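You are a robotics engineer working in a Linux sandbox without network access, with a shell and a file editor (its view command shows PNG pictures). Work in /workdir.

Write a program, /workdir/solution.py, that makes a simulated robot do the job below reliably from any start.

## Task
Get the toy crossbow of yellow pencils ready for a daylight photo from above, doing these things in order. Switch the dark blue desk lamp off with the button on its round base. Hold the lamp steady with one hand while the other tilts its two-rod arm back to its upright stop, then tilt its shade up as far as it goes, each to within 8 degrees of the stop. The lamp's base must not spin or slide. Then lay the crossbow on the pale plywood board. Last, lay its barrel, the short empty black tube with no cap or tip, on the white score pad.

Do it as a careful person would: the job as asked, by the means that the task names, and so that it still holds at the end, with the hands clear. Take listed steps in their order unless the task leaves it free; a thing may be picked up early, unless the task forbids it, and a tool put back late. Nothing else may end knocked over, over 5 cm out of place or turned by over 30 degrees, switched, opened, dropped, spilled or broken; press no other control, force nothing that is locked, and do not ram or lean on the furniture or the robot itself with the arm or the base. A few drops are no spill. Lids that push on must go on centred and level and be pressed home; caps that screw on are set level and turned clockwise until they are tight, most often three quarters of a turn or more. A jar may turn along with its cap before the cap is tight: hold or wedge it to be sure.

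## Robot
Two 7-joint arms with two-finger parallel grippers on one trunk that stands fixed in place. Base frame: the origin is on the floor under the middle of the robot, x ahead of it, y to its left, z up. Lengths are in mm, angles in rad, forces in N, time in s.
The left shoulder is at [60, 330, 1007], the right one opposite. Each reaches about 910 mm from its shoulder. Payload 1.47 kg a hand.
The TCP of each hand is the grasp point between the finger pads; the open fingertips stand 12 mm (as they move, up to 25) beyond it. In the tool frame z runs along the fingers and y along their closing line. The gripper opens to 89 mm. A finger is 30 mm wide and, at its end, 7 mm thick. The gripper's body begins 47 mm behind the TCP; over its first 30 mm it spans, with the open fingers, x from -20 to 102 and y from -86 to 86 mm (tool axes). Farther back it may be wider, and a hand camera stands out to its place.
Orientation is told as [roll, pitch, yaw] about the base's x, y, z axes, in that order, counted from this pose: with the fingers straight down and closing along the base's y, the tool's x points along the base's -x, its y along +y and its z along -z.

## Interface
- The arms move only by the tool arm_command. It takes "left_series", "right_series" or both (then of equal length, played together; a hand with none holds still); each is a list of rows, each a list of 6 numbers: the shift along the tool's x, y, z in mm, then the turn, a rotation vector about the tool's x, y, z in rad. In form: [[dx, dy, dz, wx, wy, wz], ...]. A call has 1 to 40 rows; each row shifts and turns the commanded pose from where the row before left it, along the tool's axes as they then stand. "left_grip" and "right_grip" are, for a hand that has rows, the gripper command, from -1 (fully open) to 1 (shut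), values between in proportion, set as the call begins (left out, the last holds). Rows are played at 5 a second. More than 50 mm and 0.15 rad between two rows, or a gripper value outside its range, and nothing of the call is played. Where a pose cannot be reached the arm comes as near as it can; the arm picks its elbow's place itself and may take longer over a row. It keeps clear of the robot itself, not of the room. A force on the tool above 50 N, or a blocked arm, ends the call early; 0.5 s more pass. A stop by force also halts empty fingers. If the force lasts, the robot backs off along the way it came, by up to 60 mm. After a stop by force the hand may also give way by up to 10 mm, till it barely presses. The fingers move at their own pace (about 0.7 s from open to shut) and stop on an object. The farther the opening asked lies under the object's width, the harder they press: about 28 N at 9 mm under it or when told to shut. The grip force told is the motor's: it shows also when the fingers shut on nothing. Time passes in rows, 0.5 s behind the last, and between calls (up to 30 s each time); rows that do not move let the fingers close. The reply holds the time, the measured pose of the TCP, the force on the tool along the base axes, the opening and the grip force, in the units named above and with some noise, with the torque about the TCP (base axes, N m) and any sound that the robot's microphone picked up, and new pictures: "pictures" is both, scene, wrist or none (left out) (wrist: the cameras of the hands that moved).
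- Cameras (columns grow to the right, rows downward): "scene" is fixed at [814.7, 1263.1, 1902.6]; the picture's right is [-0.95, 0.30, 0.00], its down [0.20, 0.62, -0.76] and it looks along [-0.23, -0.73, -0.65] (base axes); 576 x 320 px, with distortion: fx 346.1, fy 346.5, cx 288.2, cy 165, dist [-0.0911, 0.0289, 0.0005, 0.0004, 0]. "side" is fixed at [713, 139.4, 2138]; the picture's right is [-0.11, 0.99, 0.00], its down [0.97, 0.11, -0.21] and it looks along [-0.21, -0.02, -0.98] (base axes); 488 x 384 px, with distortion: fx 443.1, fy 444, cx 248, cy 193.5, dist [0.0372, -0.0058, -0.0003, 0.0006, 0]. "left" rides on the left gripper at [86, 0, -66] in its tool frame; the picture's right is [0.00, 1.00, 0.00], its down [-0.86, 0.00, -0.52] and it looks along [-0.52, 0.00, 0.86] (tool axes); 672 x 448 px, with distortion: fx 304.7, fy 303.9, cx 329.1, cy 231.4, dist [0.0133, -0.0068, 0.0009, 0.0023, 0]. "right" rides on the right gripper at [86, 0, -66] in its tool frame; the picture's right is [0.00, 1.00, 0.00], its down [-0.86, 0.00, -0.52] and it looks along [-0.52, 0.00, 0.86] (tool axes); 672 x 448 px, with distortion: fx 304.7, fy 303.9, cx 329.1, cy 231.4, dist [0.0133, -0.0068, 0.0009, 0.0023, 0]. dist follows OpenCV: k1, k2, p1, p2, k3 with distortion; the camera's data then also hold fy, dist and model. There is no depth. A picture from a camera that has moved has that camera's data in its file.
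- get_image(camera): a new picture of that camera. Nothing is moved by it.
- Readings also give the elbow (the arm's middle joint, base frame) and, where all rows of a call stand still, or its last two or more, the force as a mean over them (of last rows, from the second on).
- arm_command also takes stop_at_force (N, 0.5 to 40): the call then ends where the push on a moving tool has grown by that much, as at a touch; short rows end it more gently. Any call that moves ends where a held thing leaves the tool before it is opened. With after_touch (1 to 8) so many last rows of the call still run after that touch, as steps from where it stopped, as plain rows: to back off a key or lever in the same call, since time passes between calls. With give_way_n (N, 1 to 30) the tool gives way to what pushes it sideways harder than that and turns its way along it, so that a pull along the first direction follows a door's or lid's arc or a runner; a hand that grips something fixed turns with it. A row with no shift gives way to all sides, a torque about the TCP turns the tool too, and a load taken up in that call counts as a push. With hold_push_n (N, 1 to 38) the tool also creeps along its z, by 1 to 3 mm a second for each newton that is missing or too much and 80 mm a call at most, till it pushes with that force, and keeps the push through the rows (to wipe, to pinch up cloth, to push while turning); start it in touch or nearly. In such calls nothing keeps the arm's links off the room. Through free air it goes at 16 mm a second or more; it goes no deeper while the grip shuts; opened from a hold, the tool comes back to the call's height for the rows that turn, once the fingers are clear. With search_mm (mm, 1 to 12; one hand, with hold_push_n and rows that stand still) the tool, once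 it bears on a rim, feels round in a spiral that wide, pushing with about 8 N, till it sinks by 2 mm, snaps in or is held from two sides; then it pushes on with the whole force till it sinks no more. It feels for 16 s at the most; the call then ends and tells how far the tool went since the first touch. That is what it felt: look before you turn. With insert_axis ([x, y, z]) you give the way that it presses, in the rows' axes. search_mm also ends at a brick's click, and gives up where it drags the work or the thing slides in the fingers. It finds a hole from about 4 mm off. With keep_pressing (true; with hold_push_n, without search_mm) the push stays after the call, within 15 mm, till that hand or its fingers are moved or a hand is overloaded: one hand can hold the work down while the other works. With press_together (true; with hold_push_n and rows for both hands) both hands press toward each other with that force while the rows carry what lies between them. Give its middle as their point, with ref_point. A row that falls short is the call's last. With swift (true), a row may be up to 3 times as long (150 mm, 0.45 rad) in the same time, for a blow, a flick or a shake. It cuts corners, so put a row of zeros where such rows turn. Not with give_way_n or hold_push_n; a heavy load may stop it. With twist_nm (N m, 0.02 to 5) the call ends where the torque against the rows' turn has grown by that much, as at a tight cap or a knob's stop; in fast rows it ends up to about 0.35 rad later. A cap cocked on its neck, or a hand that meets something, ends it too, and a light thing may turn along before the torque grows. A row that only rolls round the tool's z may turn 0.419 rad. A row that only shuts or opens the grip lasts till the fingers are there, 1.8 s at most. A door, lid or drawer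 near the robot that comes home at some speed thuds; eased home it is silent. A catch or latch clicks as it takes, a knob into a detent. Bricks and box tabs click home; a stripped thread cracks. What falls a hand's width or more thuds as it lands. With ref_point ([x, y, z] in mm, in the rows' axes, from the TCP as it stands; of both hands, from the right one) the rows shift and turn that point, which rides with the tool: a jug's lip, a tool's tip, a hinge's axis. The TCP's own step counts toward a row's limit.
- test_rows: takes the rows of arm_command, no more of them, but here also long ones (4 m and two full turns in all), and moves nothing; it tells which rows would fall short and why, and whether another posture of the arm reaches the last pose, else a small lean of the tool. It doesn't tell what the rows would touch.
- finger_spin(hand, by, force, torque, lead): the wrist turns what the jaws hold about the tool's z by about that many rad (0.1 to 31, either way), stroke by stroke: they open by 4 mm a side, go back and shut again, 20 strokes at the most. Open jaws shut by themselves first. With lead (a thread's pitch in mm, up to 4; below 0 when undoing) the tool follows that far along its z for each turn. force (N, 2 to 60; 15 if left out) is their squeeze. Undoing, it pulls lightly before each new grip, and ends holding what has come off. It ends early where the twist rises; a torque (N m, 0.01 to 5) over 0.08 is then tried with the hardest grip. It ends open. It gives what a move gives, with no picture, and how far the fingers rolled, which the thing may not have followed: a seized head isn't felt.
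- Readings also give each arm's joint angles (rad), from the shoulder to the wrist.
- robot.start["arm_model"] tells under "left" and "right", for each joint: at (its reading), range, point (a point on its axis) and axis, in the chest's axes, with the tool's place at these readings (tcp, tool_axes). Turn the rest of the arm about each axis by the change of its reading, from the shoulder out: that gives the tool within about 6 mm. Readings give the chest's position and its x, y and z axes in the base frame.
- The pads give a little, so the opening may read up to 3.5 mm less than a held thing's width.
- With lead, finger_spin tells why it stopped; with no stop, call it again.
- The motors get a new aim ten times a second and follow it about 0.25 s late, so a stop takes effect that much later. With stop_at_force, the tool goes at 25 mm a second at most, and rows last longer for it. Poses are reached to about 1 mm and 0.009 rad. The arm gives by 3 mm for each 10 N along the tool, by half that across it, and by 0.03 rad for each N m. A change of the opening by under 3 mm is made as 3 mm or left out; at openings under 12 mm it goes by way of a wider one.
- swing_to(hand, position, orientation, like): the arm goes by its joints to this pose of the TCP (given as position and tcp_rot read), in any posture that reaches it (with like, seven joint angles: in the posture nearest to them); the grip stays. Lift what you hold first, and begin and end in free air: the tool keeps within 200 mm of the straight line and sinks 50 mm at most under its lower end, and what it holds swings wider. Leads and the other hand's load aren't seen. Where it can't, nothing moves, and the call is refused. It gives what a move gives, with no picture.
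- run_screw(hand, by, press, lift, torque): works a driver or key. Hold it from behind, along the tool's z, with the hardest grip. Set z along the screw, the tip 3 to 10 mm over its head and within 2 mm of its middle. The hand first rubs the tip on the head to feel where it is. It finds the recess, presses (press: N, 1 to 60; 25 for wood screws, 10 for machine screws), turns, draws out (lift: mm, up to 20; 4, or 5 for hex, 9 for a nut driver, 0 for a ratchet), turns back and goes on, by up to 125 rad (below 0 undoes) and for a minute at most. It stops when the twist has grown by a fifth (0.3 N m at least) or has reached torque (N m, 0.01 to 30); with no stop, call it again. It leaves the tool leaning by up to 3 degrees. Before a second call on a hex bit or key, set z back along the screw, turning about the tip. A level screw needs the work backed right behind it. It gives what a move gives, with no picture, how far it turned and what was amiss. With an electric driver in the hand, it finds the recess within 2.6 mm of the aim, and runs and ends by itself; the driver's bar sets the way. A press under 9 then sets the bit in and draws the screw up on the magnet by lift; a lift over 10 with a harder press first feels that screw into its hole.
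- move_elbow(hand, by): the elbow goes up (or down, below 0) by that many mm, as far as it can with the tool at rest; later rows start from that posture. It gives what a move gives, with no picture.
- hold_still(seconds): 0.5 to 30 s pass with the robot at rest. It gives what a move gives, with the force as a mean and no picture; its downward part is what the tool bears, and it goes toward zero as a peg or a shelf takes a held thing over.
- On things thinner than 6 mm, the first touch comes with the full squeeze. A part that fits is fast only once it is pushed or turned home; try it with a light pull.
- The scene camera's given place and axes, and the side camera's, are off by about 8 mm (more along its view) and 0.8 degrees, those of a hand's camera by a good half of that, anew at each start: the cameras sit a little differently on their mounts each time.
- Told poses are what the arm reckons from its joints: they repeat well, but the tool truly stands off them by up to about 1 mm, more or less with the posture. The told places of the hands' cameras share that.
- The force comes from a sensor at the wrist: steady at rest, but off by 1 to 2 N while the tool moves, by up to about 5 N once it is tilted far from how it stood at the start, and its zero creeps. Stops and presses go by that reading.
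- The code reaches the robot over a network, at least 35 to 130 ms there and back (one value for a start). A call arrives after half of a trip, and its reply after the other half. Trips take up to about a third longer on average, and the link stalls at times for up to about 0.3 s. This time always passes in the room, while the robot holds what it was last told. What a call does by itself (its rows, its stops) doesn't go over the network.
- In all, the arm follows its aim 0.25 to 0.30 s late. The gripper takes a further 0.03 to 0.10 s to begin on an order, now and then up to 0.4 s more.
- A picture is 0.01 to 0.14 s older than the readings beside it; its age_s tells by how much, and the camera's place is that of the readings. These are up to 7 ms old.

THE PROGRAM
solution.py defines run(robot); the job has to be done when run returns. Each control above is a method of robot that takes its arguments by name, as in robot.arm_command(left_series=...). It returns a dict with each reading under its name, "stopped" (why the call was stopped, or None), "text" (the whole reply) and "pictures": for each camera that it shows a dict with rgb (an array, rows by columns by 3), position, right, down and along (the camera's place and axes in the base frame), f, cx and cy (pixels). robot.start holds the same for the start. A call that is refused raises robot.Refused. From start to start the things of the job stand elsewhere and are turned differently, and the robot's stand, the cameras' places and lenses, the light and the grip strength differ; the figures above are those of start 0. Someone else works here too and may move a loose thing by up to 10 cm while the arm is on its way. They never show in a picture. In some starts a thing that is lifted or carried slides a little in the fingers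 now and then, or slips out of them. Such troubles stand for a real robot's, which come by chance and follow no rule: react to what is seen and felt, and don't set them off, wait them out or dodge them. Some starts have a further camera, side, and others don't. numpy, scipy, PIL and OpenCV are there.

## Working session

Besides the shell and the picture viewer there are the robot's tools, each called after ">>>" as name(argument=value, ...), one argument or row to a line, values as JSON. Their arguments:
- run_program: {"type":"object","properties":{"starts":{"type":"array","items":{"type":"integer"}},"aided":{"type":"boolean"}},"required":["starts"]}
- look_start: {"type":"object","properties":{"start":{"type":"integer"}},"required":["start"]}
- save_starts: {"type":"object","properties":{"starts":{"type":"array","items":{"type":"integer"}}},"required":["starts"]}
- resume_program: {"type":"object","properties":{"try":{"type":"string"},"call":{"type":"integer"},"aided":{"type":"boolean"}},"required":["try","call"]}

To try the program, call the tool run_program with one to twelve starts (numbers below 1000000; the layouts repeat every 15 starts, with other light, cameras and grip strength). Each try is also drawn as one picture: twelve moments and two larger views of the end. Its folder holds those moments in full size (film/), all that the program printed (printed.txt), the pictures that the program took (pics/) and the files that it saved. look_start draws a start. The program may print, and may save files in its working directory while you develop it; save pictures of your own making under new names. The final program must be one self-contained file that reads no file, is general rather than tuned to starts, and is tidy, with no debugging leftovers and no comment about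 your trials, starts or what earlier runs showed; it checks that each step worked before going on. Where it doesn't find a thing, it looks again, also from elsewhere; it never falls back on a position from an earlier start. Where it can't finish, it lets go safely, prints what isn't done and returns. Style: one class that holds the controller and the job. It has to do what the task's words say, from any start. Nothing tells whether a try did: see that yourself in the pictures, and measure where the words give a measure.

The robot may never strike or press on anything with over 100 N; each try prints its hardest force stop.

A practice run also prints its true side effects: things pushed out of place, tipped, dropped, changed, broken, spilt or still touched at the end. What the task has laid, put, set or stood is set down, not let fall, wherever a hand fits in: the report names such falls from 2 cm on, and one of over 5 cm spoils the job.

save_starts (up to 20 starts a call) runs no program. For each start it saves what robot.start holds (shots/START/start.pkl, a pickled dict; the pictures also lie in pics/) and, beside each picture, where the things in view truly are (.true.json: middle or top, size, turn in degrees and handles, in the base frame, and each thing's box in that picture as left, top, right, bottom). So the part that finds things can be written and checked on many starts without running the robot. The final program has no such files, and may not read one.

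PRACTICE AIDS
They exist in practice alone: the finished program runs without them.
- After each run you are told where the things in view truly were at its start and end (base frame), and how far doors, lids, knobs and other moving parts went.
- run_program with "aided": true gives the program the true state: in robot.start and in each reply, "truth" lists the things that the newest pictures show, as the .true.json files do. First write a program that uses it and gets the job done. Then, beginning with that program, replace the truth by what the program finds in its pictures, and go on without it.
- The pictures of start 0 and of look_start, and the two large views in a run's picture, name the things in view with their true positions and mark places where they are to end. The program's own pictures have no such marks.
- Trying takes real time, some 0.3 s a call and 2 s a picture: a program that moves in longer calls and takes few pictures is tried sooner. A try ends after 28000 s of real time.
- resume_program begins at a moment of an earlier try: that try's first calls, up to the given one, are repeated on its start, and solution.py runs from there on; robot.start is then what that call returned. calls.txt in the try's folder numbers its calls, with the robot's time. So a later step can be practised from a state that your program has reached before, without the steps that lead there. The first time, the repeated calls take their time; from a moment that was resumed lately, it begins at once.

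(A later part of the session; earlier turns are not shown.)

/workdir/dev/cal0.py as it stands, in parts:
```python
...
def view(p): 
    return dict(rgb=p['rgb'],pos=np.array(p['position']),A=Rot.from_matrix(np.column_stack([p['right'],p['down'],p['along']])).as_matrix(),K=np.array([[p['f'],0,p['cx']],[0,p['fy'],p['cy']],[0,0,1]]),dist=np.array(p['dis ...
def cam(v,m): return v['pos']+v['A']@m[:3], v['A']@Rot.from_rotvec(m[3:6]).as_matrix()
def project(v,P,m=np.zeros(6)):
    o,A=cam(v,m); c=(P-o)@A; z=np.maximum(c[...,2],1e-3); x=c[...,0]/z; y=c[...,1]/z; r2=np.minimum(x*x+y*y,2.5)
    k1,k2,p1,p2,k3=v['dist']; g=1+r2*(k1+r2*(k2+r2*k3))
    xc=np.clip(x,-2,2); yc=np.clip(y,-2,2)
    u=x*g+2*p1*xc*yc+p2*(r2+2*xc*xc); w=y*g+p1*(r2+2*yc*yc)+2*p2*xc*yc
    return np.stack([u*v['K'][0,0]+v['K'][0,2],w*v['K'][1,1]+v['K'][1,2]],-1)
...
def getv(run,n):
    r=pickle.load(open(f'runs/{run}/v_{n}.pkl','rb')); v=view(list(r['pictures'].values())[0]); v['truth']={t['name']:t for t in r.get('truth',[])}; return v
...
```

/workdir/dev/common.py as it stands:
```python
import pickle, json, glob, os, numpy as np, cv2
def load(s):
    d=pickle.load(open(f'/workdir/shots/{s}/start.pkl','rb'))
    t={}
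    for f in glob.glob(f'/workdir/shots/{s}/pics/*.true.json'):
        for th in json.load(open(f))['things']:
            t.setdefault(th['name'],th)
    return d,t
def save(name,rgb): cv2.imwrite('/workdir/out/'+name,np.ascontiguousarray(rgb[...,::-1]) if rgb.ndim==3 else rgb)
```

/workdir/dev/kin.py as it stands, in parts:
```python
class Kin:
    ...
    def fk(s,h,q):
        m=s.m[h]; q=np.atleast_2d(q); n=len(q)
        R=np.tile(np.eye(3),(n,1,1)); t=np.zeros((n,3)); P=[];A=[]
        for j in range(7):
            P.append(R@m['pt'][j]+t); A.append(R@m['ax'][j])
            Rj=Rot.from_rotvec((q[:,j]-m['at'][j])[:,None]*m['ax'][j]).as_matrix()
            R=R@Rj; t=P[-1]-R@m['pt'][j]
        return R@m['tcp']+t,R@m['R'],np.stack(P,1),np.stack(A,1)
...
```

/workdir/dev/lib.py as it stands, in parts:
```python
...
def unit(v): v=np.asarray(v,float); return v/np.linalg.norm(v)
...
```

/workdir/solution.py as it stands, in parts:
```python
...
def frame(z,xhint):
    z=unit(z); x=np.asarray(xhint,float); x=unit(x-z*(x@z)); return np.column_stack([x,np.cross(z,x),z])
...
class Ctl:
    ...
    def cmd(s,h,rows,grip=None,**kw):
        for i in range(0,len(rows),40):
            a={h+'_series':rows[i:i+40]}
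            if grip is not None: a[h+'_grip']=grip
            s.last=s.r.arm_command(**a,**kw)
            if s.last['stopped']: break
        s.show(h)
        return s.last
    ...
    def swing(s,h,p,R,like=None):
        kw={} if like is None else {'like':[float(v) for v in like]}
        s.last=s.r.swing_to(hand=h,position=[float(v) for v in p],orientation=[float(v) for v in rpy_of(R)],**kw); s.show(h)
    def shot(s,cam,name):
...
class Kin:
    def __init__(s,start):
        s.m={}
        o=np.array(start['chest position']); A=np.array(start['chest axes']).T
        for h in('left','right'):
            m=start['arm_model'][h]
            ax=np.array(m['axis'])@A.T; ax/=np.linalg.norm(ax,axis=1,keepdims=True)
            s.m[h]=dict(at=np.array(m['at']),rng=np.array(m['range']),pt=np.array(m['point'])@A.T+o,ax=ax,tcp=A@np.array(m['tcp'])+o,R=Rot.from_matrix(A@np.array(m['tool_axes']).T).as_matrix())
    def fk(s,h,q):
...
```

View /workdir/out/a.png

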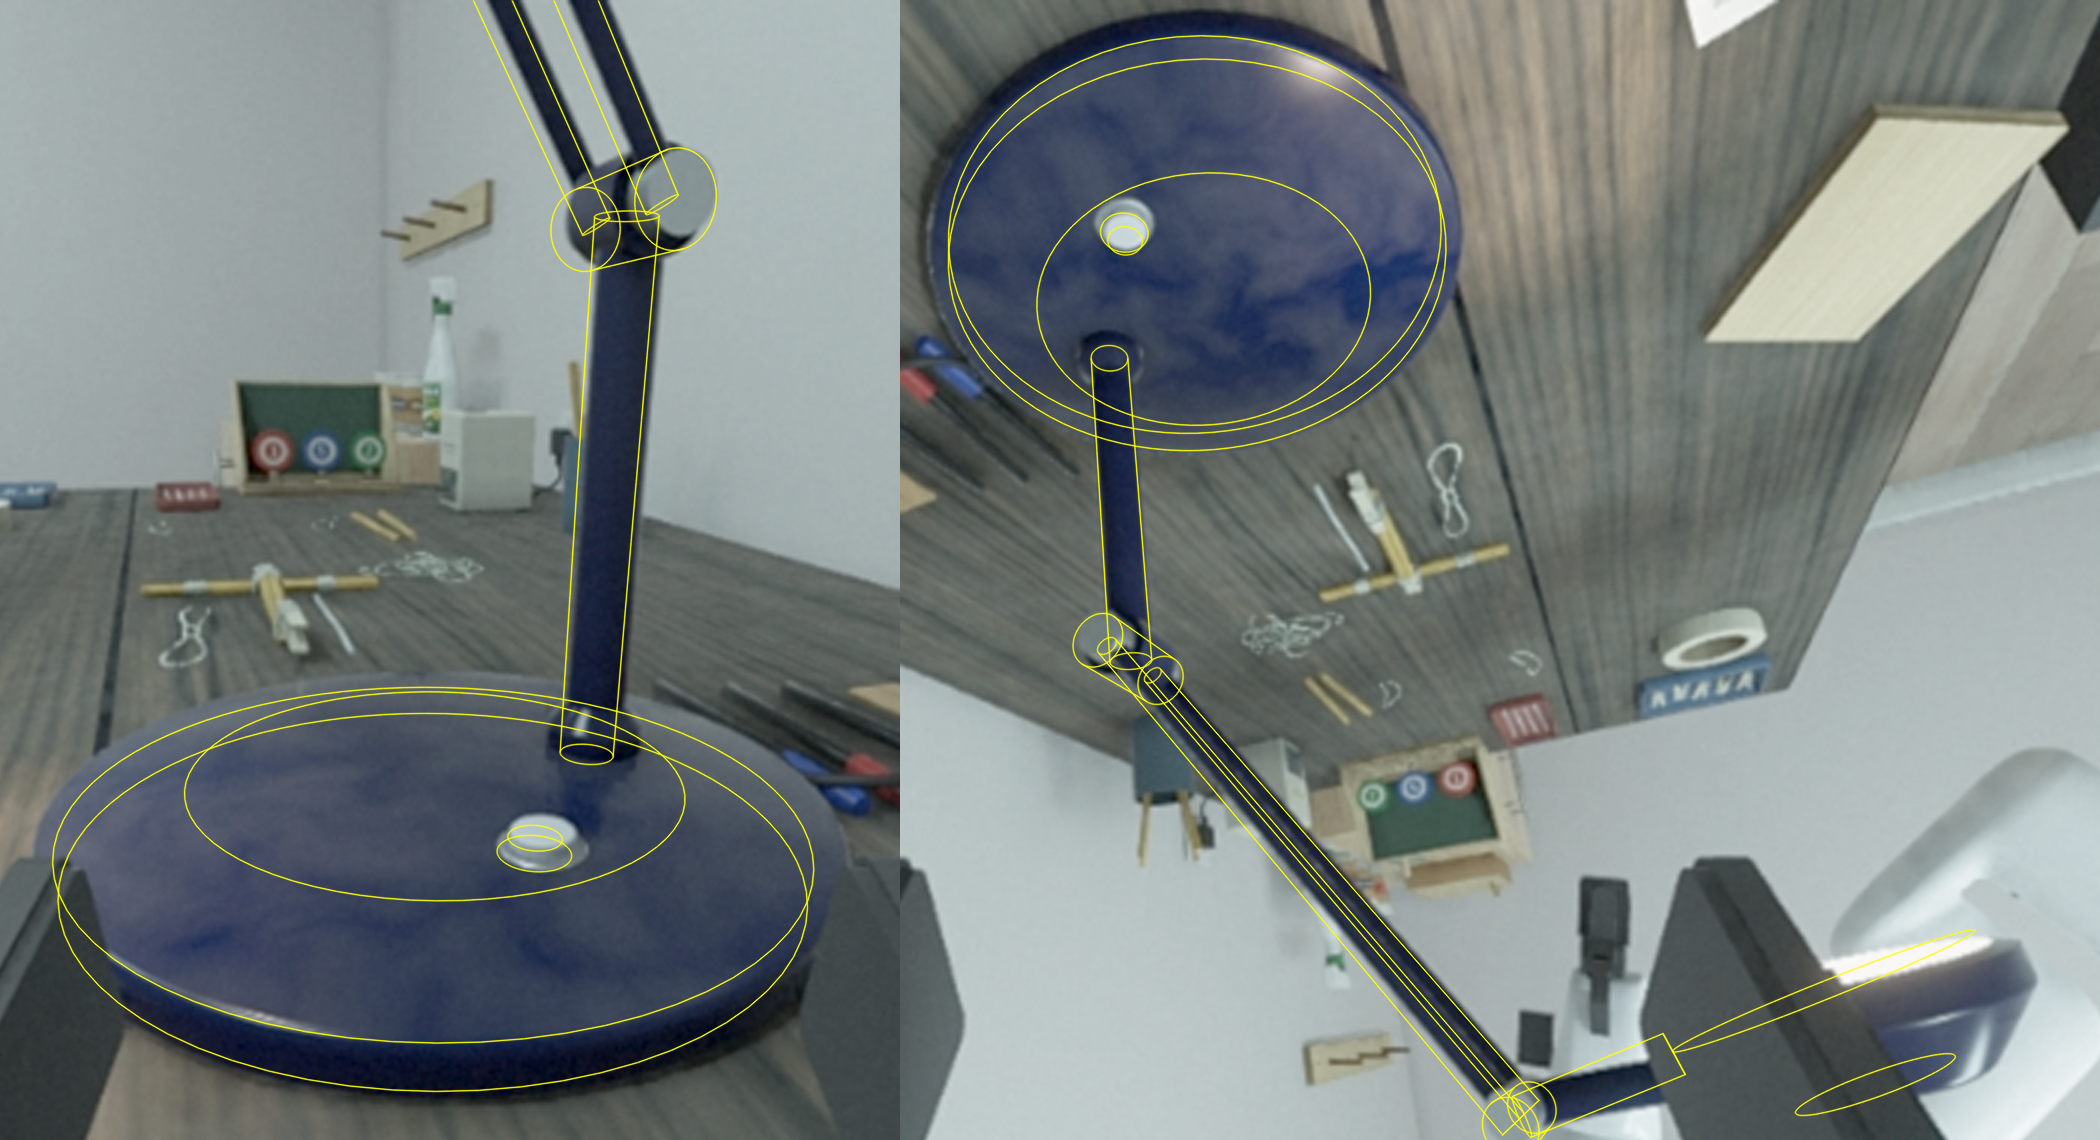

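View /workdir/out/b.png

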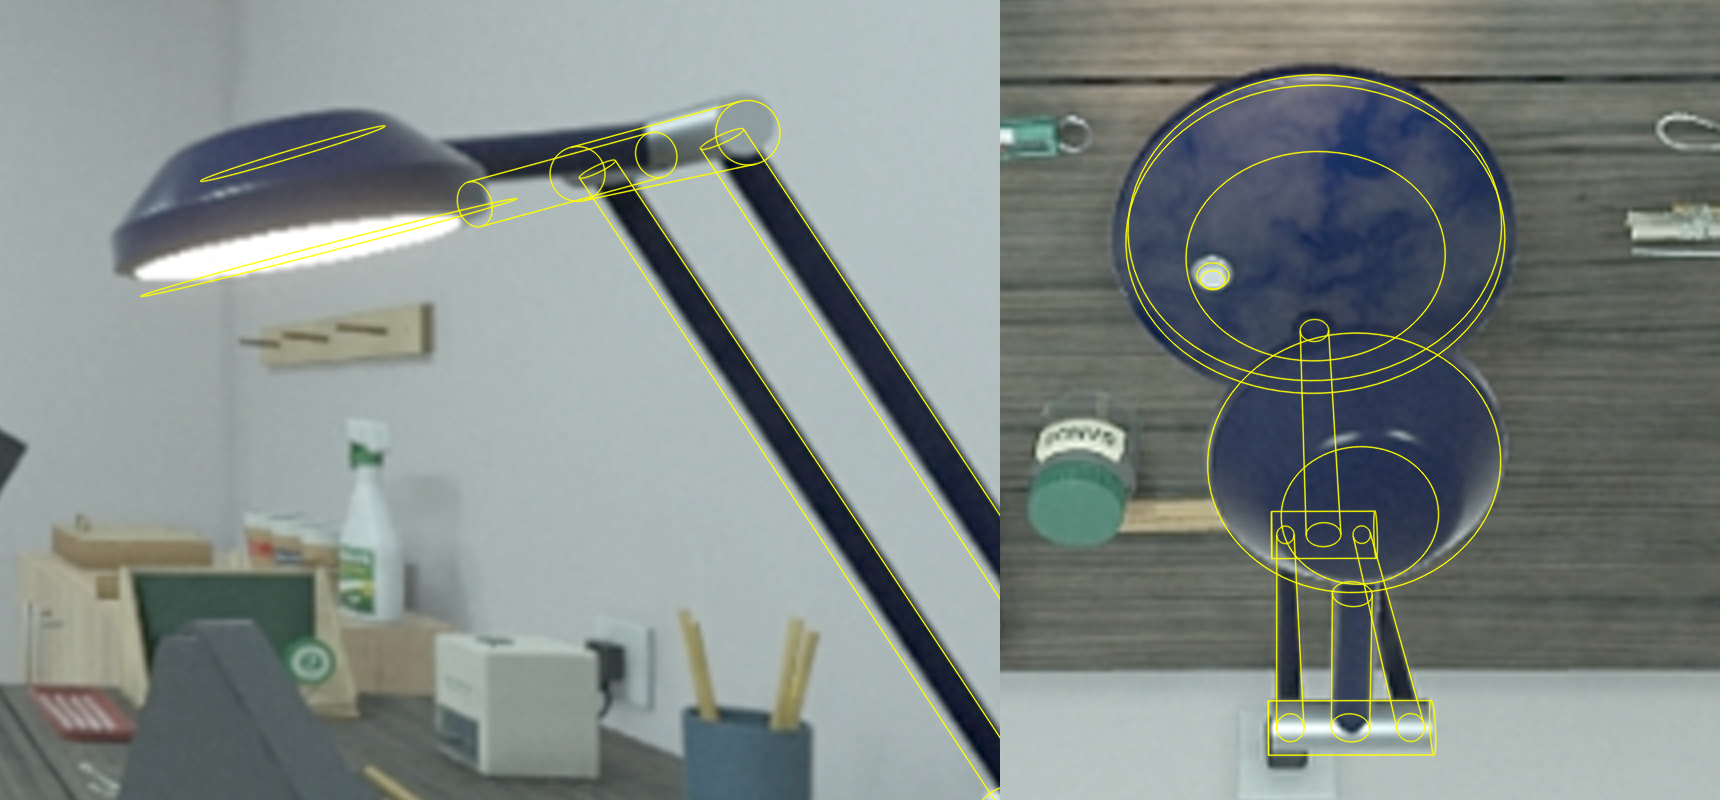

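```bash
cd /workdir; cat > dev/sph0.py <<'EOF'
import sys; sys.path.insert(0,'dev')
from cal0 import *
exec(open('dev/lib.py').read()); exec(open('dev/kin.py').read())
mR=np.load('out/mR.npy')
LINK=[(0,0,0,-200,70),(0,0,0,-100,70),(1,0,0,0,95),(2,0,0,90,92),(2,0,0,170,70),(3,15,0,240,68),(3,52,0,293,92),(4,10,0,370,88),(4,-25,0,440,62),(5,-25,0,505,62),(5,-25,0,570,82),(5,-25,0,635,88),(6,-85,0,640,58),(6,-101,0,690,50),(6,-101,0,732,46)]
def hand(w):
    tip=np.sqrt(55**2-(w/2-9)**2)-30
    S=[(-48,0,-100,28),(88,0,-68,24),(58,0,-86,16)]
    for s in(-1,1): S+=[(0,s*18,-120,42),(0,s*24,-85,36),(0,s*26,-62,26),(0,s*(w/2+24),tip-64,20),(0,s*(w/2+10),tip-42,19),(0,s*(w/2+4),tip-15,17)]
    return np.array(S,float)
d,t=load(0); k=Kin(d)
def spheres(h,q,w):
    m=k.m[h]; out=[]
    def chain(q):
        R=np.eye(3);t=np.zeros(3);F=[(R,t)]
        for j in range(7):
            P=R@m['pt'][j]+t; R=R@Rot.from_rotvec((q[j]-m['at'][j])*m['ax'][j]).as_matrix(); t=P-R@m['pt'][j]; F.append((R,t))
        return F
    F0=chain(np.zeros(7));F=chain(q)
    for l,x,y,z,r in LINK:
        p=m['pt'][0]+[x,y,z]; p=F0[l][0].T@(p-F0[l][1]); out.append((*(F[l][0]@p+F[l][1]),r))
    p,R,_,_=k.fk(h,q)
    for s in hand(w): out.append((*(p[0]+R[0]@s[:3]),s[3]))
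    return np.array(out)
def draw(v,m,S,box,sc):
    im=cv2.resize(v['rgb'],None,fx=sc,fy=sc,interpolation=cv2.INTER_CUBIC); o,A=cam(v,m)
    for s in S:
        ax=unit(s[:3]-o); a=unit(np.cross(ax,[.3,.5,.81])); b=np.cross(ax,a); t=np.linspace(0,6.3,40)[:,None]
        cv2.polylines(im,[((project(v,s[:3]+s[3]*(np.cos(t)*a+np.sin(t)*b),m)+.5)*sc).astype(np.int32)],False,(255,0,0),1,cv2.LINE_AA)
    x0,y0,x1,y1=box; return im[y0*sc:y1*sc,x0*sc:x1*sc]
ims=[draw(getv('003_start0',n),mR,spheres('left',np.array(q),w),(130,30,450,400),2) for n,q,w in[('grip1',[0.723, -0.771, 0.028, 2.583, 0.021, 1.325, 0.735],89),('grip2',[1.138, -0.803, -0.286, 2.574, -0.211, 1.354, -0.588],89),('grip3',[1.138, -0.803, -0.286, 2.574, -0.211, 1.354, -0.588],0)]]
row=np.hstack(ims); ims=[]
for s,box in((11,(0,0,320,320)),(3,(256,0,576,320)),(9,(200,0,520,320))):
    d,t=load(s); S=np.vstack([spheres(h,np.array(d[h+'_joint angles']),89) for h in('left','right')]+[[(-20,0,z,35) for z in range(750,1550,100)]+[(-10,0,1620,100)]])
    ims.append(draw(view(d['pictures']['scene']),np.zeros(6),S,box,2))
save('a.png',np.vstack([row,np.hstack(ims)]))
EOF
python3 dev/sph0.py
```

```text
(no output)
```

View /workdir/out/a.png

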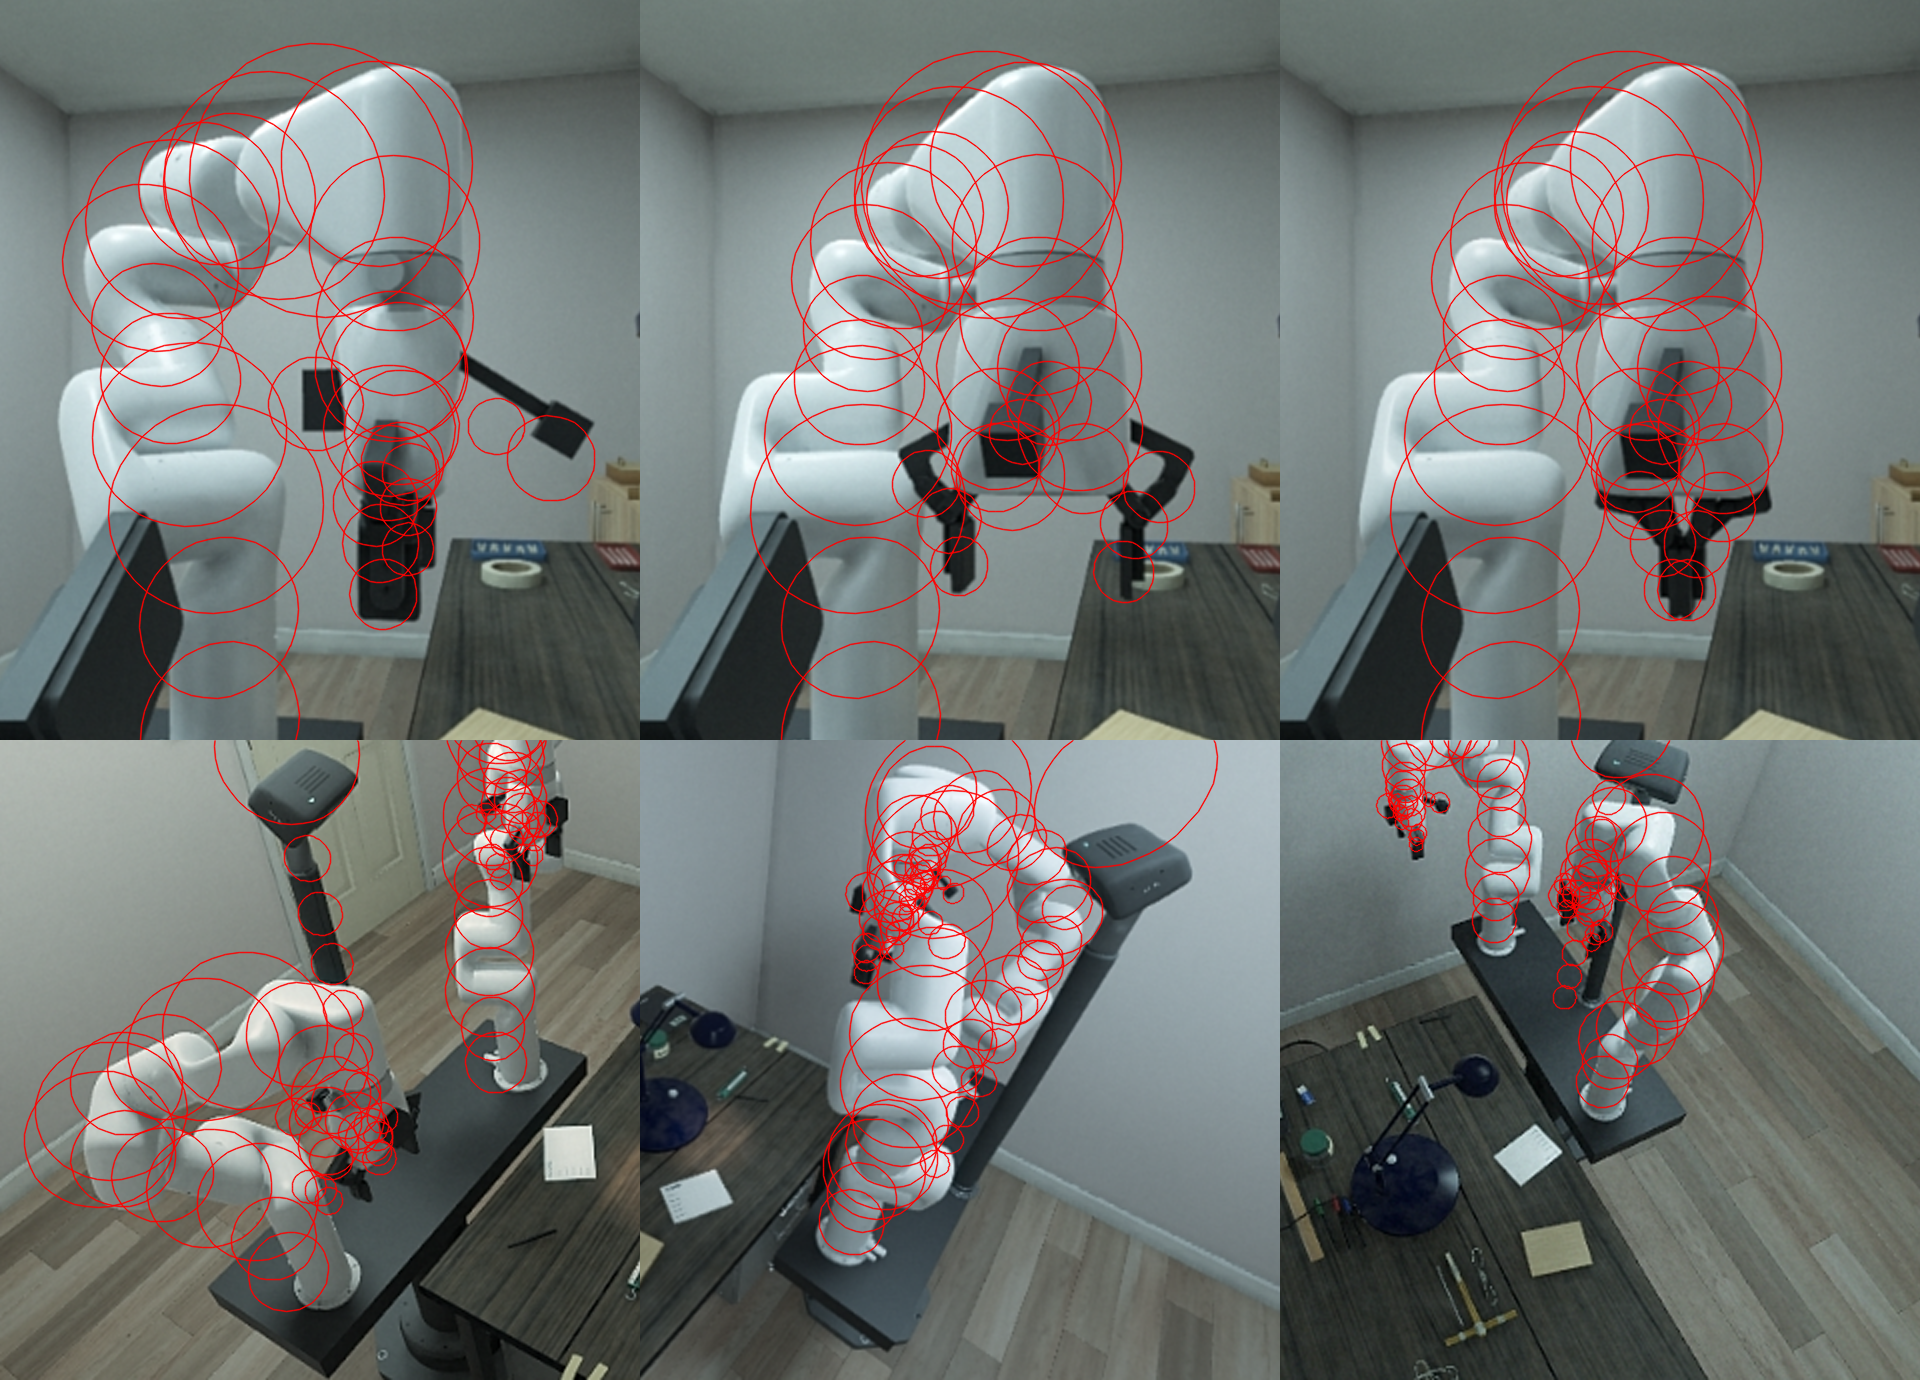

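```bash
mkdir -p /workdir/src; cd /workdir; cat > src/00_head.py <<'EOF'
"""Readies a toy crossbow for a daylight photo: lamp off and tilted away, crossbow and barrel laid out.

Lengths are in mm, angles in rad and forces in N; places are in the robot's base frame.
"""
from itertools import combinations, product
from types import SimpleNamespace

import cv2
import numpy as np
from scipy import ndimage
from scipy.optimize import least_squares, minimize
from scipy.spatial.transform import Rotation

HANDS = ("left", "right")
UP = np.array([0.0, 0.0, 1.0])
FINGERS_DOWN = np.diag([-1.0, 1.0, -1.0])
DEG = np.pi / 180

# Balls that cover an arm stretched upright: link, place from the shoulder, radius.
ARM_BALLS = np.array([
    (0, 0, 0, -200, 70), (0, 0, 0, -100, 70), (1, 0, 0, 0, 85), (2, 0, -75, 30, 62), (2, 0, -65, 125, 60),
    (2, 0, 0, 170, 68), (3, 15, 0, 240, 68), (3, 52, 0, 293, 92), (4, 10, 0, 370, 88), (4, -25, 0, 440, 62),
    (5, -25, 0, 505, 62), (5, -25, 0, 570, 80), (5, -25, 0, 635, 86), (6, -90, 0, 640, 58),
    (6, -101, 0, 690, 50), (6, -101, 0, 732, 46)], float)
MAST_BALLS = np.array([(0, 0, z, 45) for z in range(780, 1480, 60)] + [(0, 0, 1540, 110)], float)
FULL_OPENING = 88.8
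CAMERA_PLACE = np.array([86.0, 0.0, -66.0])
CAMERA_AXES = Rotation.from_matrix([[0, -0.8553, -0.518], [1, 0, 0], [0, -0.518, 0.8553]]).as_matrix()

# The lamp, in its own axes: forward (to the shade), sideways, up, from the middle of its foot.
BASE_RADIUS, BASE_RIM, BASE_TOP = 139.0, 14.0, 26.0
BUTTON = np.array([-10.0, 70.0, 33.0])
ARM_PIVOT = np.array([-60.0, 0.0, 210.0])
ARM_LENGTH, ROD_OFFSET = 257.7, 22.0
ARM_STOP = -6.9 * DEG      # lean of the rods from the vertical at their upright stop
SHADE_STOP = 8.0 * DEG     # bend of the neck from the rods with the shade fully up
SHADE_REACH, SHADE_RADIUS = 107.0, 51.0


class Unfinished(Exception):
    """A step of the job could not be done."""


class CrossbowPhoto:
    """Controller for both arms, and the job itself."""

    def __init__(self, robot):
        self.robot = robot
        self.state = robot.start
        self.random = np.random.default_rng(0)
        self.chains = {hand: self.read_chain(hand) for hand in HANDS}
        self.aim = {hand: self.pose(hand) for hand in HANDS}
        self.mount = {hand: np.zeros(6) for hand in HANDS}
        self.desk = 750.0
        self.lamp = None

EOF
cat > src/10_motion.py <<'EOF'
    # ------------------------------------------------------------------ geometry

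    @staticmethod
    def unit(vector):
        vector = np.asarray(vector, float)
        return vector / np.linalg.norm(vector, axis=-1, keepdims=True)

    @staticmethod
    def heading(angle):
        return np.array([np.cos(angle), np.sin(angle), 0.0])

    @staticmethod
    def turn(vector):
        return Rotation.from_rotvec(vector).as_matrix()

    def axes(self, z, x_near):
        """Tool axes with the fingers along z and the camera's side as near as can be to x_near."""
        z = self.unit(z)
        x = self.unit(x_near - z * np.dot(x_near, z))
        return np.column_stack([x, np.cross(z, x), z])

    @staticmethod
    def tip_length(opening):
        """How far the fingertips stand beyond the TCP; the fingers swing on 55 mm links."""
        return np.sqrt(55.0 ** 2 - (opening / 2 - 9) ** 2) - 30

    @staticmethod
    def other(hand):
        return HANDS[1 - HANDS.index(hand)]

    # ------------------------------------------------------------------ readings

    def pose(self, hand):
        turned = Rotation.from_euler("xyz", self.state[f"{hand}_tcp_rot"]).as_matrix()
        return np.array(self.state[f"{hand}_position"], float), turned @ FINGERS_DOWN

    def joints(self, hand):
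        return np.array(self.state[f"{hand}_joint angles"], float)

    def force(self, hand):
        return np.array(self.state[f"{hand}_contact_force"], float)

    def opening(self, hand):
        return float(self.state[f"{hand}_gripper_width"])

    def shoulder(self, hand):
        return self.chains[hand].points[0]

    # ------------------------------------------------------------------ kinematics

    def read_chain(self, hand):
        """The arm's joint axes and tool, restated for all joint angles at zero."""
        model = self.state["arm_model"][hand]
        origin, chest = np.array(self.state["chest position"]), np.array(self.state["chest axes"])
        told = SimpleNamespace(points=origin + np.array(model["point"]) @ chest,
                               axes=self.unit(np.array(model["axis"]) @ chest))
        turns, shifts = (part[0] for part in self.link_frames(told, -np.array([model["at"]])))
        tool = Rotation.from_matrix((np.array(model["tool_axes"]) @ chest).T).as_matrix()
        return SimpleNamespace(points=np.einsum("jab,jb->ja", turns[:7], told.points) + shifts[:7],
                               axes=np.einsum("jab,jb->ja", turns[:7], told.axes),
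                               tcp=turns[7] @ (origin + np.array(model["tcp"]) @ chest) + shifts[7],
                               tool=turns[7] @ tool, limits=np.array(model["range"]))

    def link_frames(self, chain, q):
        turns, shifts = [np.tile(np.eye(3), (len(q), 1, 1))], [np.zeros((len(q), 3))]
        for point, axis, angle in zip(chain.points, chain.axes, q.T):
            pivot = turns[-1] @ point + shifts[-1]
            turns.append(turns[-1] @ self.turn(angle[:, None] * axis))
            shifts.append(pivot - turns[-1] @ point)
        return np.stack(turns, 1), np.stack(shifts, 1)

    def forward(self, hand, q):
        """TCP, tool axes and Jacobian (lengths in units of 300 mm) for each row of joint angles."""
        chain = self.chains[hand]
        turns, shifts = self.link_frames(chain, q)
        tcp = turns[:, 7] @ chain.tcp + shifts[:, 7]
        points = np.einsum("njab,jb->nja", turns[:, :7], chain.points) + shifts[:, :7]
        axes = np.einsum("njab,jb->nja", turns[:, :7], chain.axes)
        jacobian = np.concatenate([np.cross(axes, tcp[:, None] - points) / 300, axes], 2).transpose(0, 2, 1)
        return tcp, turns[:, 7] @ chain.tool, jacobian

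    def inverse(self, hand, places, tools, q, rounds):
        """Moves each row of joint angles the shortest way to its pose, and tells which arrive."""
        q, busy = q.copy(), np.arange(len(q))
        for _ in range(rounds):
            tcp, tool, jacobian = self.forward(hand, q[busy])
            twist = Rotation.from_matrix(tools[busy] @ tool.transpose(0, 2, 1)).as_rotvec()
            error = np.concatenate([(places[busy] - tcp) / 300, twist], 1)
            far = np.abs(error).max(1) > 5e-4
            busy, error, jacobian = busy[far], error[far], jacobian[far]
            if not len(busy):
                break
            back = jacobian.transpose(0, 2, 1)
            step = (back @ np.linalg.solve(jacobian @ back + 1e-3 * np.eye(6), error[..., None]))[..., 0]
            q[busy] += step / np.maximum(1, np.abs(step).max(1, keepdims=True) / 0.35)
        return q, ~np.isin(np.arange(len(q)), busy)

    # ------------------------------------------------------------------ clearance

    def balls(self, hand, q, opening):
        """Centres and radii of balls that cover the arm; the last four cover the fingers."""
        chain, tip, half = self.chains[hand], self.tip_length(opening), opening / 2
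        pairs = [(18, -120, 42), (24, -85, 36), (26, -62, 26), (half + 27, tip - 72, 22),
                 (half + 10, tip - 42, 19), (half + 4, tip - 15, 17)]
        gripper = np.array([(-48, 0, -100, 28), (94, 0, -78, 24), (58, 0, -102, 16)]
                           + [(0, side * y, z, r) for y, z, r in pairs for side in (-1, 1)])
        links = np.r_[ARM_BALLS[:, 0], [7] * len(gripper)].astype(int)
        centres = np.vstack([chain.points[0] + ARM_BALLS[:, 1:4], chain.tcp + gripper[:, :3] @ chain.tool.T])
        turns, shifts = self.link_frames(chain, q)
        return (np.einsum("nkab,kb->nka", turns[:, links], centres) + shifts[:, links],
                np.r_[ARM_BALLS[:, 4], gripper[:, 3]])

    def lamp_frames(self, lamp):
        """Origin and axes of the lamp's base, arm and head; the last two have z along the rods and the neck."""
        base = np.array([lamp.x, lamp.y, self.desk]), self.turn(UP * lamp.yaw)
        arm = base[0] + base[1] @ ARM_PIVOT, base[1] @ self.turn([0, lamp.lean, 0])
        head = arm[0] + arm[1][:, 2] * ARM_LENGTH, arm[1] @ self.turn([0, lamp.bend, 0])
        return base, arm, head

    def lamp_rods(self, lamp):
        """Ends and radius of the lamp's post, hinges, rods and neck."""
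        base, arm, head = self.lamp_frames(lamp)
        parts = [(base, (ARM_PIVOT[0], 0, BASE_TOP), ARM_PIVOT, 10), (arm, (0, -22, 0), (0, 22, 0), 15),
                 (arm, (0, -ROD_OFFSET, 0), (0, -ROD_OFFSET, ARM_LENGTH), 4.5),
                 (arm, (0, ROD_OFFSET, 0), (0, ROD_OFFSET, ARM_LENGTH), 4.5),
                 (head, (0, -24, 0), (0, 24, 0), 10), (head, (0, 0, 0), (0, 0, 65), 8.5)]
        return [(origin + axes @ a, origin + axes @ b, radius) for (origin, axes), a, b, radius in parts]

    def lamp_distance(self, points, lamp):
        base, _, head = self.lamp_frames(lamp)
        gaps = []
        for a, b, radius in self.lamp_rods(lamp):
            share = np.clip((points - a) @ (b - a) / np.dot(b - a, b - a), 0, 1)
            gaps.append(np.linalg.norm(points - a - share[..., None] * (b - a), axis=-1) - radius)
        for middle, normal, radius, half in ((base[0], UP, BASE_RADIUS, BASE_TOP),
                                             (head[0] + head[1] @ (-2, 0, SHADE_REACH), head[1][:, 0], SHADE_RADIUS, 20)):
            along = (points - middle) @ normal
            across = np.linalg.norm(points - middle - along[..., None] * normal, axis=-1)
            gaps.append(np.hypot(np.maximum(across - radius, 0), np.maximum(np.abs(along) - half, 0)))
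        return np.min(gaps, 0)

    def clearance(self, hand, q, opening, lamp=None, floor=0.0, working=False):
        """Least gap to the desk (raised by floor), the lamp and the robot; working fingers are left out."""
        centres, radii = self.balls(hand, q, opening)
        room = centres[:, 2:, 2] - self.desk - floor
        if lamp or self.lamp:
            room = np.minimum(room, self.lamp_distance(centres[:, 2:], lamp or self.lamp))
        room = (room - radii[2:])[:, :-4 if working else None]
        other = self.other(hand)
        beside, beside_radii = self.balls(other, self.joints(other)[None], self.opening(other))
        fixed = np.vstack([np.column_stack([beside[0], beside_radii]), MAST_BALLS])
        robot = np.linalg.norm(centres[:, 5:, None] - fixed[:, :3], axis=-1) - radii[5:, None] - fixed[:, 3]
        own = np.linalg.norm(centres[:, 12:, None] - centres[:, None, :8], axis=-1) - radii[12:, None] - radii[:8]
        return np.min([room.min(1), robot.min((1, 2)), own.min((1, 2)) + 20], 0)

    def joint_margin(self, hand, q):
        """Least turn left in any joint; the wrist is also kept from folding the camera onto the forearm."""
        low, high = self.chains[hand].limits.T
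        return np.minimum(np.minimum(q - low, high - q).min(1), q[:, 5] + 1.0)

    # ------------------------------------------------------------------ planning

    def choose(self, hand, ways, opening, lamps=None, costs=None, gap=12.0, posture=None, seeds=10):
        """Picks the way (a list of tool poses) and the posture that the arm can follow best, or None.

        lamps gives the lamp's shape at each pose, where it changes. With a posture, all ways begin from it.
        """
        places = np.array([[place for place, _ in way] for way in ways])
        tools = np.array([[tool for _, tool in way] for way in ways])
        index = np.repeat(np.arange(len(ways)), seeds if posture is None else 1)
        if posture is None:
            q = [0, 0.2, 0, 1.7, 0, 1.2, 0] + self.random.uniform(-1, 1, (len(index), 7)) * [.6, .4, .7, .4, 1.8, .6, 2.6]
            offset = places[index, 0] - 200 * tools[index, 0, :, 2] - self.shoulder(hand)
            q[:, 0] += np.arctan2(offset[:, 1], offset[:, 0]) * np.sign(self.chains[hand].axes[0, 2])
        else:
            q = np.tile(posture, (len(index), 1))
        first, least, agility = q, np.full(len(q), np.inf), np.full(len(q), np.inf)
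        for step in range(places.shape[1]):
            q, fine = self.inverse(hand, places[index, step], tools[index, step], q, 25 if step else 40)
            if step == 0:
                if posture is None:
                    q = (q + np.pi) % (2 * np.pi) - np.pi
                first = q
            least = np.minimum(least, self.clearance(hand, q, opening, lamps and lamps[step], working=step > 0))
            agility = np.minimum(agility, np.linalg.svd(self.forward(hand, q)[2], compute_uv=False)[:, -1])
            fine &= (least > gap) & (self.joint_margin(hand, q) > 0.12) & (agility > 0.05)
            index, q, first, least, agility = index[fine], q[fine], first[fine], least[fine], agility[fine]
            if not len(index):
                return None
        cost = (0.5 * np.abs(first[:, 2]) + 0.08 * np.abs(first - self.joints(hand)).max(1) + 0.06 / agility
                - np.minimum(least, 60) / 60 + (0 if costs is None else np.array(costs)[index]))
        best = np.argmin(cost)
        return SimpleNamespace(hand=hand, index=index[best], way=ways[index[best]], posture=first[best],
                               cost=cost[best], gap=least[best], agility=agility[best])

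    def route(self, hand, goal):
        """Postures between which straight joint moves stay clear of everything, or None."""
        start, opening = self.joints(hand), self.opening(hand)
        ends = np.array([start, goal])
        lowest = self.balls(hand, ends, opening)
        floor = np.clip((lowest[0][:, 2:, 2] - lowest[1][2:]).min() - self.desk - 35, 0, 70)
        gaps = np.minimum(self.clearance(hand, ends, opening, floor=floor) - 3, 30)

        def free(a, b):
            q = np.linspace(a, b, int(np.abs(b - a).max() / 0.04) + 2)
            needed = np.full(len(q), 30.0)
            for end, gap in zip(ends, gaps):
                needed = np.minimum(needed, gap + 40 * np.maximum(np.abs(q - end).max(1) - 0.1, 0))
            return np.all(self.clearance(hand, q, opening, floor=floor) > needed)

        trees = [[start]], [[goal]]
        if free(start, goal):
            return [goal]
        for attempt in range(600):
            spread = np.array([1, 1, 0.6, 1, 0.8, 0.8, 0.5]) * min(0.3 + attempt / 150, 1.0)
            via = start + (goal - start) * self.random.uniform() + self.random.normal(size=7) * spread
            if self.joint_margin(hand, via[None])[0] < 0.1 or self.clearance(hand, via[None], opening, floor=floor)[0] < 40:
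                continue
            links = []
            for tree in trees:
                nearest = min(tree, key=lambda path: np.linalg.norm(path[-1] - via))
                links.append(next((path for path in (tree[0], nearest) if free(path[-1], via)), None))
                if links[-1]:
                    tree.append(links[-1] + [via])
            if all(links):
                return links[0][1:] + [via] + links[1][::-1]
        return None

    # ------------------------------------------------------------------ moving

    def call(self, hand, control, **arguments):
        """Runs one control. Where it ends early or finds its own way, the aim becomes the measured pose."""
        self.state = getattr(self.robot, control)(**arguments)
        if self.state["stopped"] or control == "swing_to":
            self.aim[hand] = self.pose(hand)
        return self.state["stopped"]

    def swing(self, hand, goal):
        """Goes through free air to a posture, in legs short enough to keep to the planned route."""
        route = self.route(hand, goal)
        if route is None:
            return False
        for posture in route:
            while np.abs(posture - self.joints(hand)).max() > 0.01:
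                start = self.joints(hand)
                for share in (1.0, 0.7, 0.5, 0.35, 0.2):
                    q = np.linspace(start, start + (posture - start) * share, 13)
                    tcp, tool, _ = self.forward(hand, q)
                    bulge = np.linalg.norm(tcp - np.linspace(tcp[0], tcp[-1], len(q)), axis=1).max()
                    if bulge < 110 and tcp[:, 2].min() > min(tcp[0, 2], tcp[-1, 2]) - 25:
                        break
                turned = Rotation.from_matrix(tool[-1] @ FINGERS_DOWN.T).as_euler("xyz")
                try:
                    if self.call(hand, "swing_to", hand_=hand, position=tcp[-1].tolist(),
                                 orientation=turned.tolist(), like=q[-1].tolist()):
                        return False
                except self.robot.Refused:
                    return False
                if share == 1.0:
                    break
        return True

    def glide(self, hand, poses, step=30.0, opening=None, rest=0, **options):
        """Plays straight moves through the poses, then rest still rows. Returns why it stopped early, if it did."""
        place, tool = self.aim[hand]
        rows = []
        for next_place, next_tool in poses:
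            twist = Rotation.from_matrix(tool.T @ next_tool).as_rotvec()
            count = int(max(np.linalg.norm(next_place - place) / step, np.linalg.norm(twist) / min(step / 250, 0.12))) + 1
            for _ in range(count):
                rows.append([*(tool.T @ (next_place - place) / count), *(twist / count)])
                tool = tool @ self.turn(twist / count)
            place = next_place
        rows = np.array(rows + [[0.0] * 6] * rest).tolist()
        if opening is not None:
            options[f"{hand}_grip"] = float(np.clip(1 - 2 * opening / FULL_OPENING, -1, 1))
        self.aim[hand] = place, tool
        for first in range(0, len(rows), 40):
            if self.call(hand, "arm_command", **{f"{hand}_series": rows[first:first + 40]}, **options):
                break
        return self.state["stopped"]

    def shift(self, hand, by, **options):
        place, tool = self.aim[hand]
        return self.glide(hand, [(place + by, tool)], **options)

    def set_opening(self, hand, opening):
        return self.glide(hand, [], opening=opening, rest=3)

EOF
python3 - <<'EOF'
import re
s=open('/workdir/src/10_motion.py').read()
s=s.replace('def call(self, hand, control, **arguments):','def call(self, hand, control, /, **arguments):').replace('hand_=hand','hand=hand')
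open('/workdir/src/10_motion.py','w').write(s)
EOF
cat > dev/harness.py <<'EOF'

import pickle, time
np.set_printoptions(precision=2,suppress=True,linewidth=170)
class Dev(CrossbowPhoto):
    verbose=True
    def call(self,hand,control,/,**a):
        r=super().call(hand,control,**a); l=self.state; h=hand
        if self.verbose:
            extra=[x for x in l['text'].split('\n') if not re_plain.match(x)]
            print(f"  {control[:5]} {h} t={l['clock']} p={l[h+'_position']} F={l[h+'_contact_force']} T={l[h+'_wrist_torque']} w={l[h+'_gripper_width']}/{l[h+'_grip_force']} oF={l[self.other(h)+'_contact_force']} q={np.array(l[h+'_joint angles'])}", {k:v for k,v in a.items() if k not in('left_series','right_series','position','orientation','like','hand')}, extra or '', ('dq=%.2f'%np.abs(np.array(a['like'])-self.joints(h)).max()) if 'like' in a else '')
        return r
    def truth(self,cam='scene'):
        r=self.robot.get_image(camera=cam); return {t['name']:t for t in r['truth']}
    def true_lamp(self,T):
        return SimpleNamespace(x=T['desk lamp']['centre'][0],y=T['desk lamp']['centre'][1],yaw=(T['desk lamp']['yaw']-90)*DEG,lean=(T['lamp arm']['now']+18.1)*DEG,bend=SHADE_STOP+(T['lamp head']['now']+50)*DEG)
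    def shot(self,cam,name):
        r=self.robot.get_image(camera=cam); r['state']={k:v for k,v in self.state.items() if k not in('pictures','truth')}; pickle.dump(r,open(f'v_{name}.pkl','wb')); return r
import re
re_plain=re.compile(r'^(clock|(left|right)_(position|tcp_rot|contact_force|wrist_torque|gripper_width|grip_force|joint angles|elbow)|chest \w+):|.*joints allow a turn')
EOF
cat > dev/ex3.py <<'EOF'
def run(robot):
    c=Dev(robot); T={t['name']:t for t in robot.start['truth']}; c.lamp=c.true_lamp(T)
    L=np.array([c.lamp.x,c.lamp.y,750])
    def view(h,eye,target,name):
        eye=L+eye; a=c.unit(L+target-eye); ways=[]
        for roll in np.arange(0,360,30)*DEG:
            C=c.axes(a,np.array([1.,.01,.02]))@c.turn(UP*roll); R=C@CAMERA_AXES.T
            ways.append([(eye-R@CAMERA_PLACE,R)])
        t0=time.time(); p=c.choose(h,ways,89,gap=30,seeds=20)
        if p is None: print(name,'no posture'); return
        print(name,p.posture,p.gap,p.agility,time.time()-t0)
        if c.swing(h,p.posture): c.glide(h,[],rest=2); c.shot(h,name)
        else: print('swing failed')
    view('left',[-200,350,450],[-50,0,150],'l1')
    view('left',[-140,300,420],[-140,0,420],'l2')
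    view('left',[-100,330,250],[-30,0,250],'l3')
    view('left',[-150,317,110],[-22,317,0],'l4')
    view('left',[-300,200,350],[-150,200,0],'l5')
    view('left',[-350,250,450],[-150,100,0],'l6')
    view('right',[-250,-350,450],[-50,0,150],'r1')
    view('right',[-170,-280,410],[-170,0,410],'r2')
    view('right',[-200,-250,80],[0,0,20],'r3')
    view('right',[-300,-150,300],[-190,0,410],'r4')
    view('right',[-300,-300,350],[-200,-200,0],'r5')
EOF
cat > build.sh <<'EOF'
#!/bin/bash
cd /workdir
if [ -z "$1" ]; then cat src/*.py > solution.py; else cat src/[0-8]*.py dev/harness.py dev/$1.py > solution.py; fi
python3 -m py_compile solution.py
EOF
chmod +x build.sh; ./build.sh ex3
```

```text
(no output)
```

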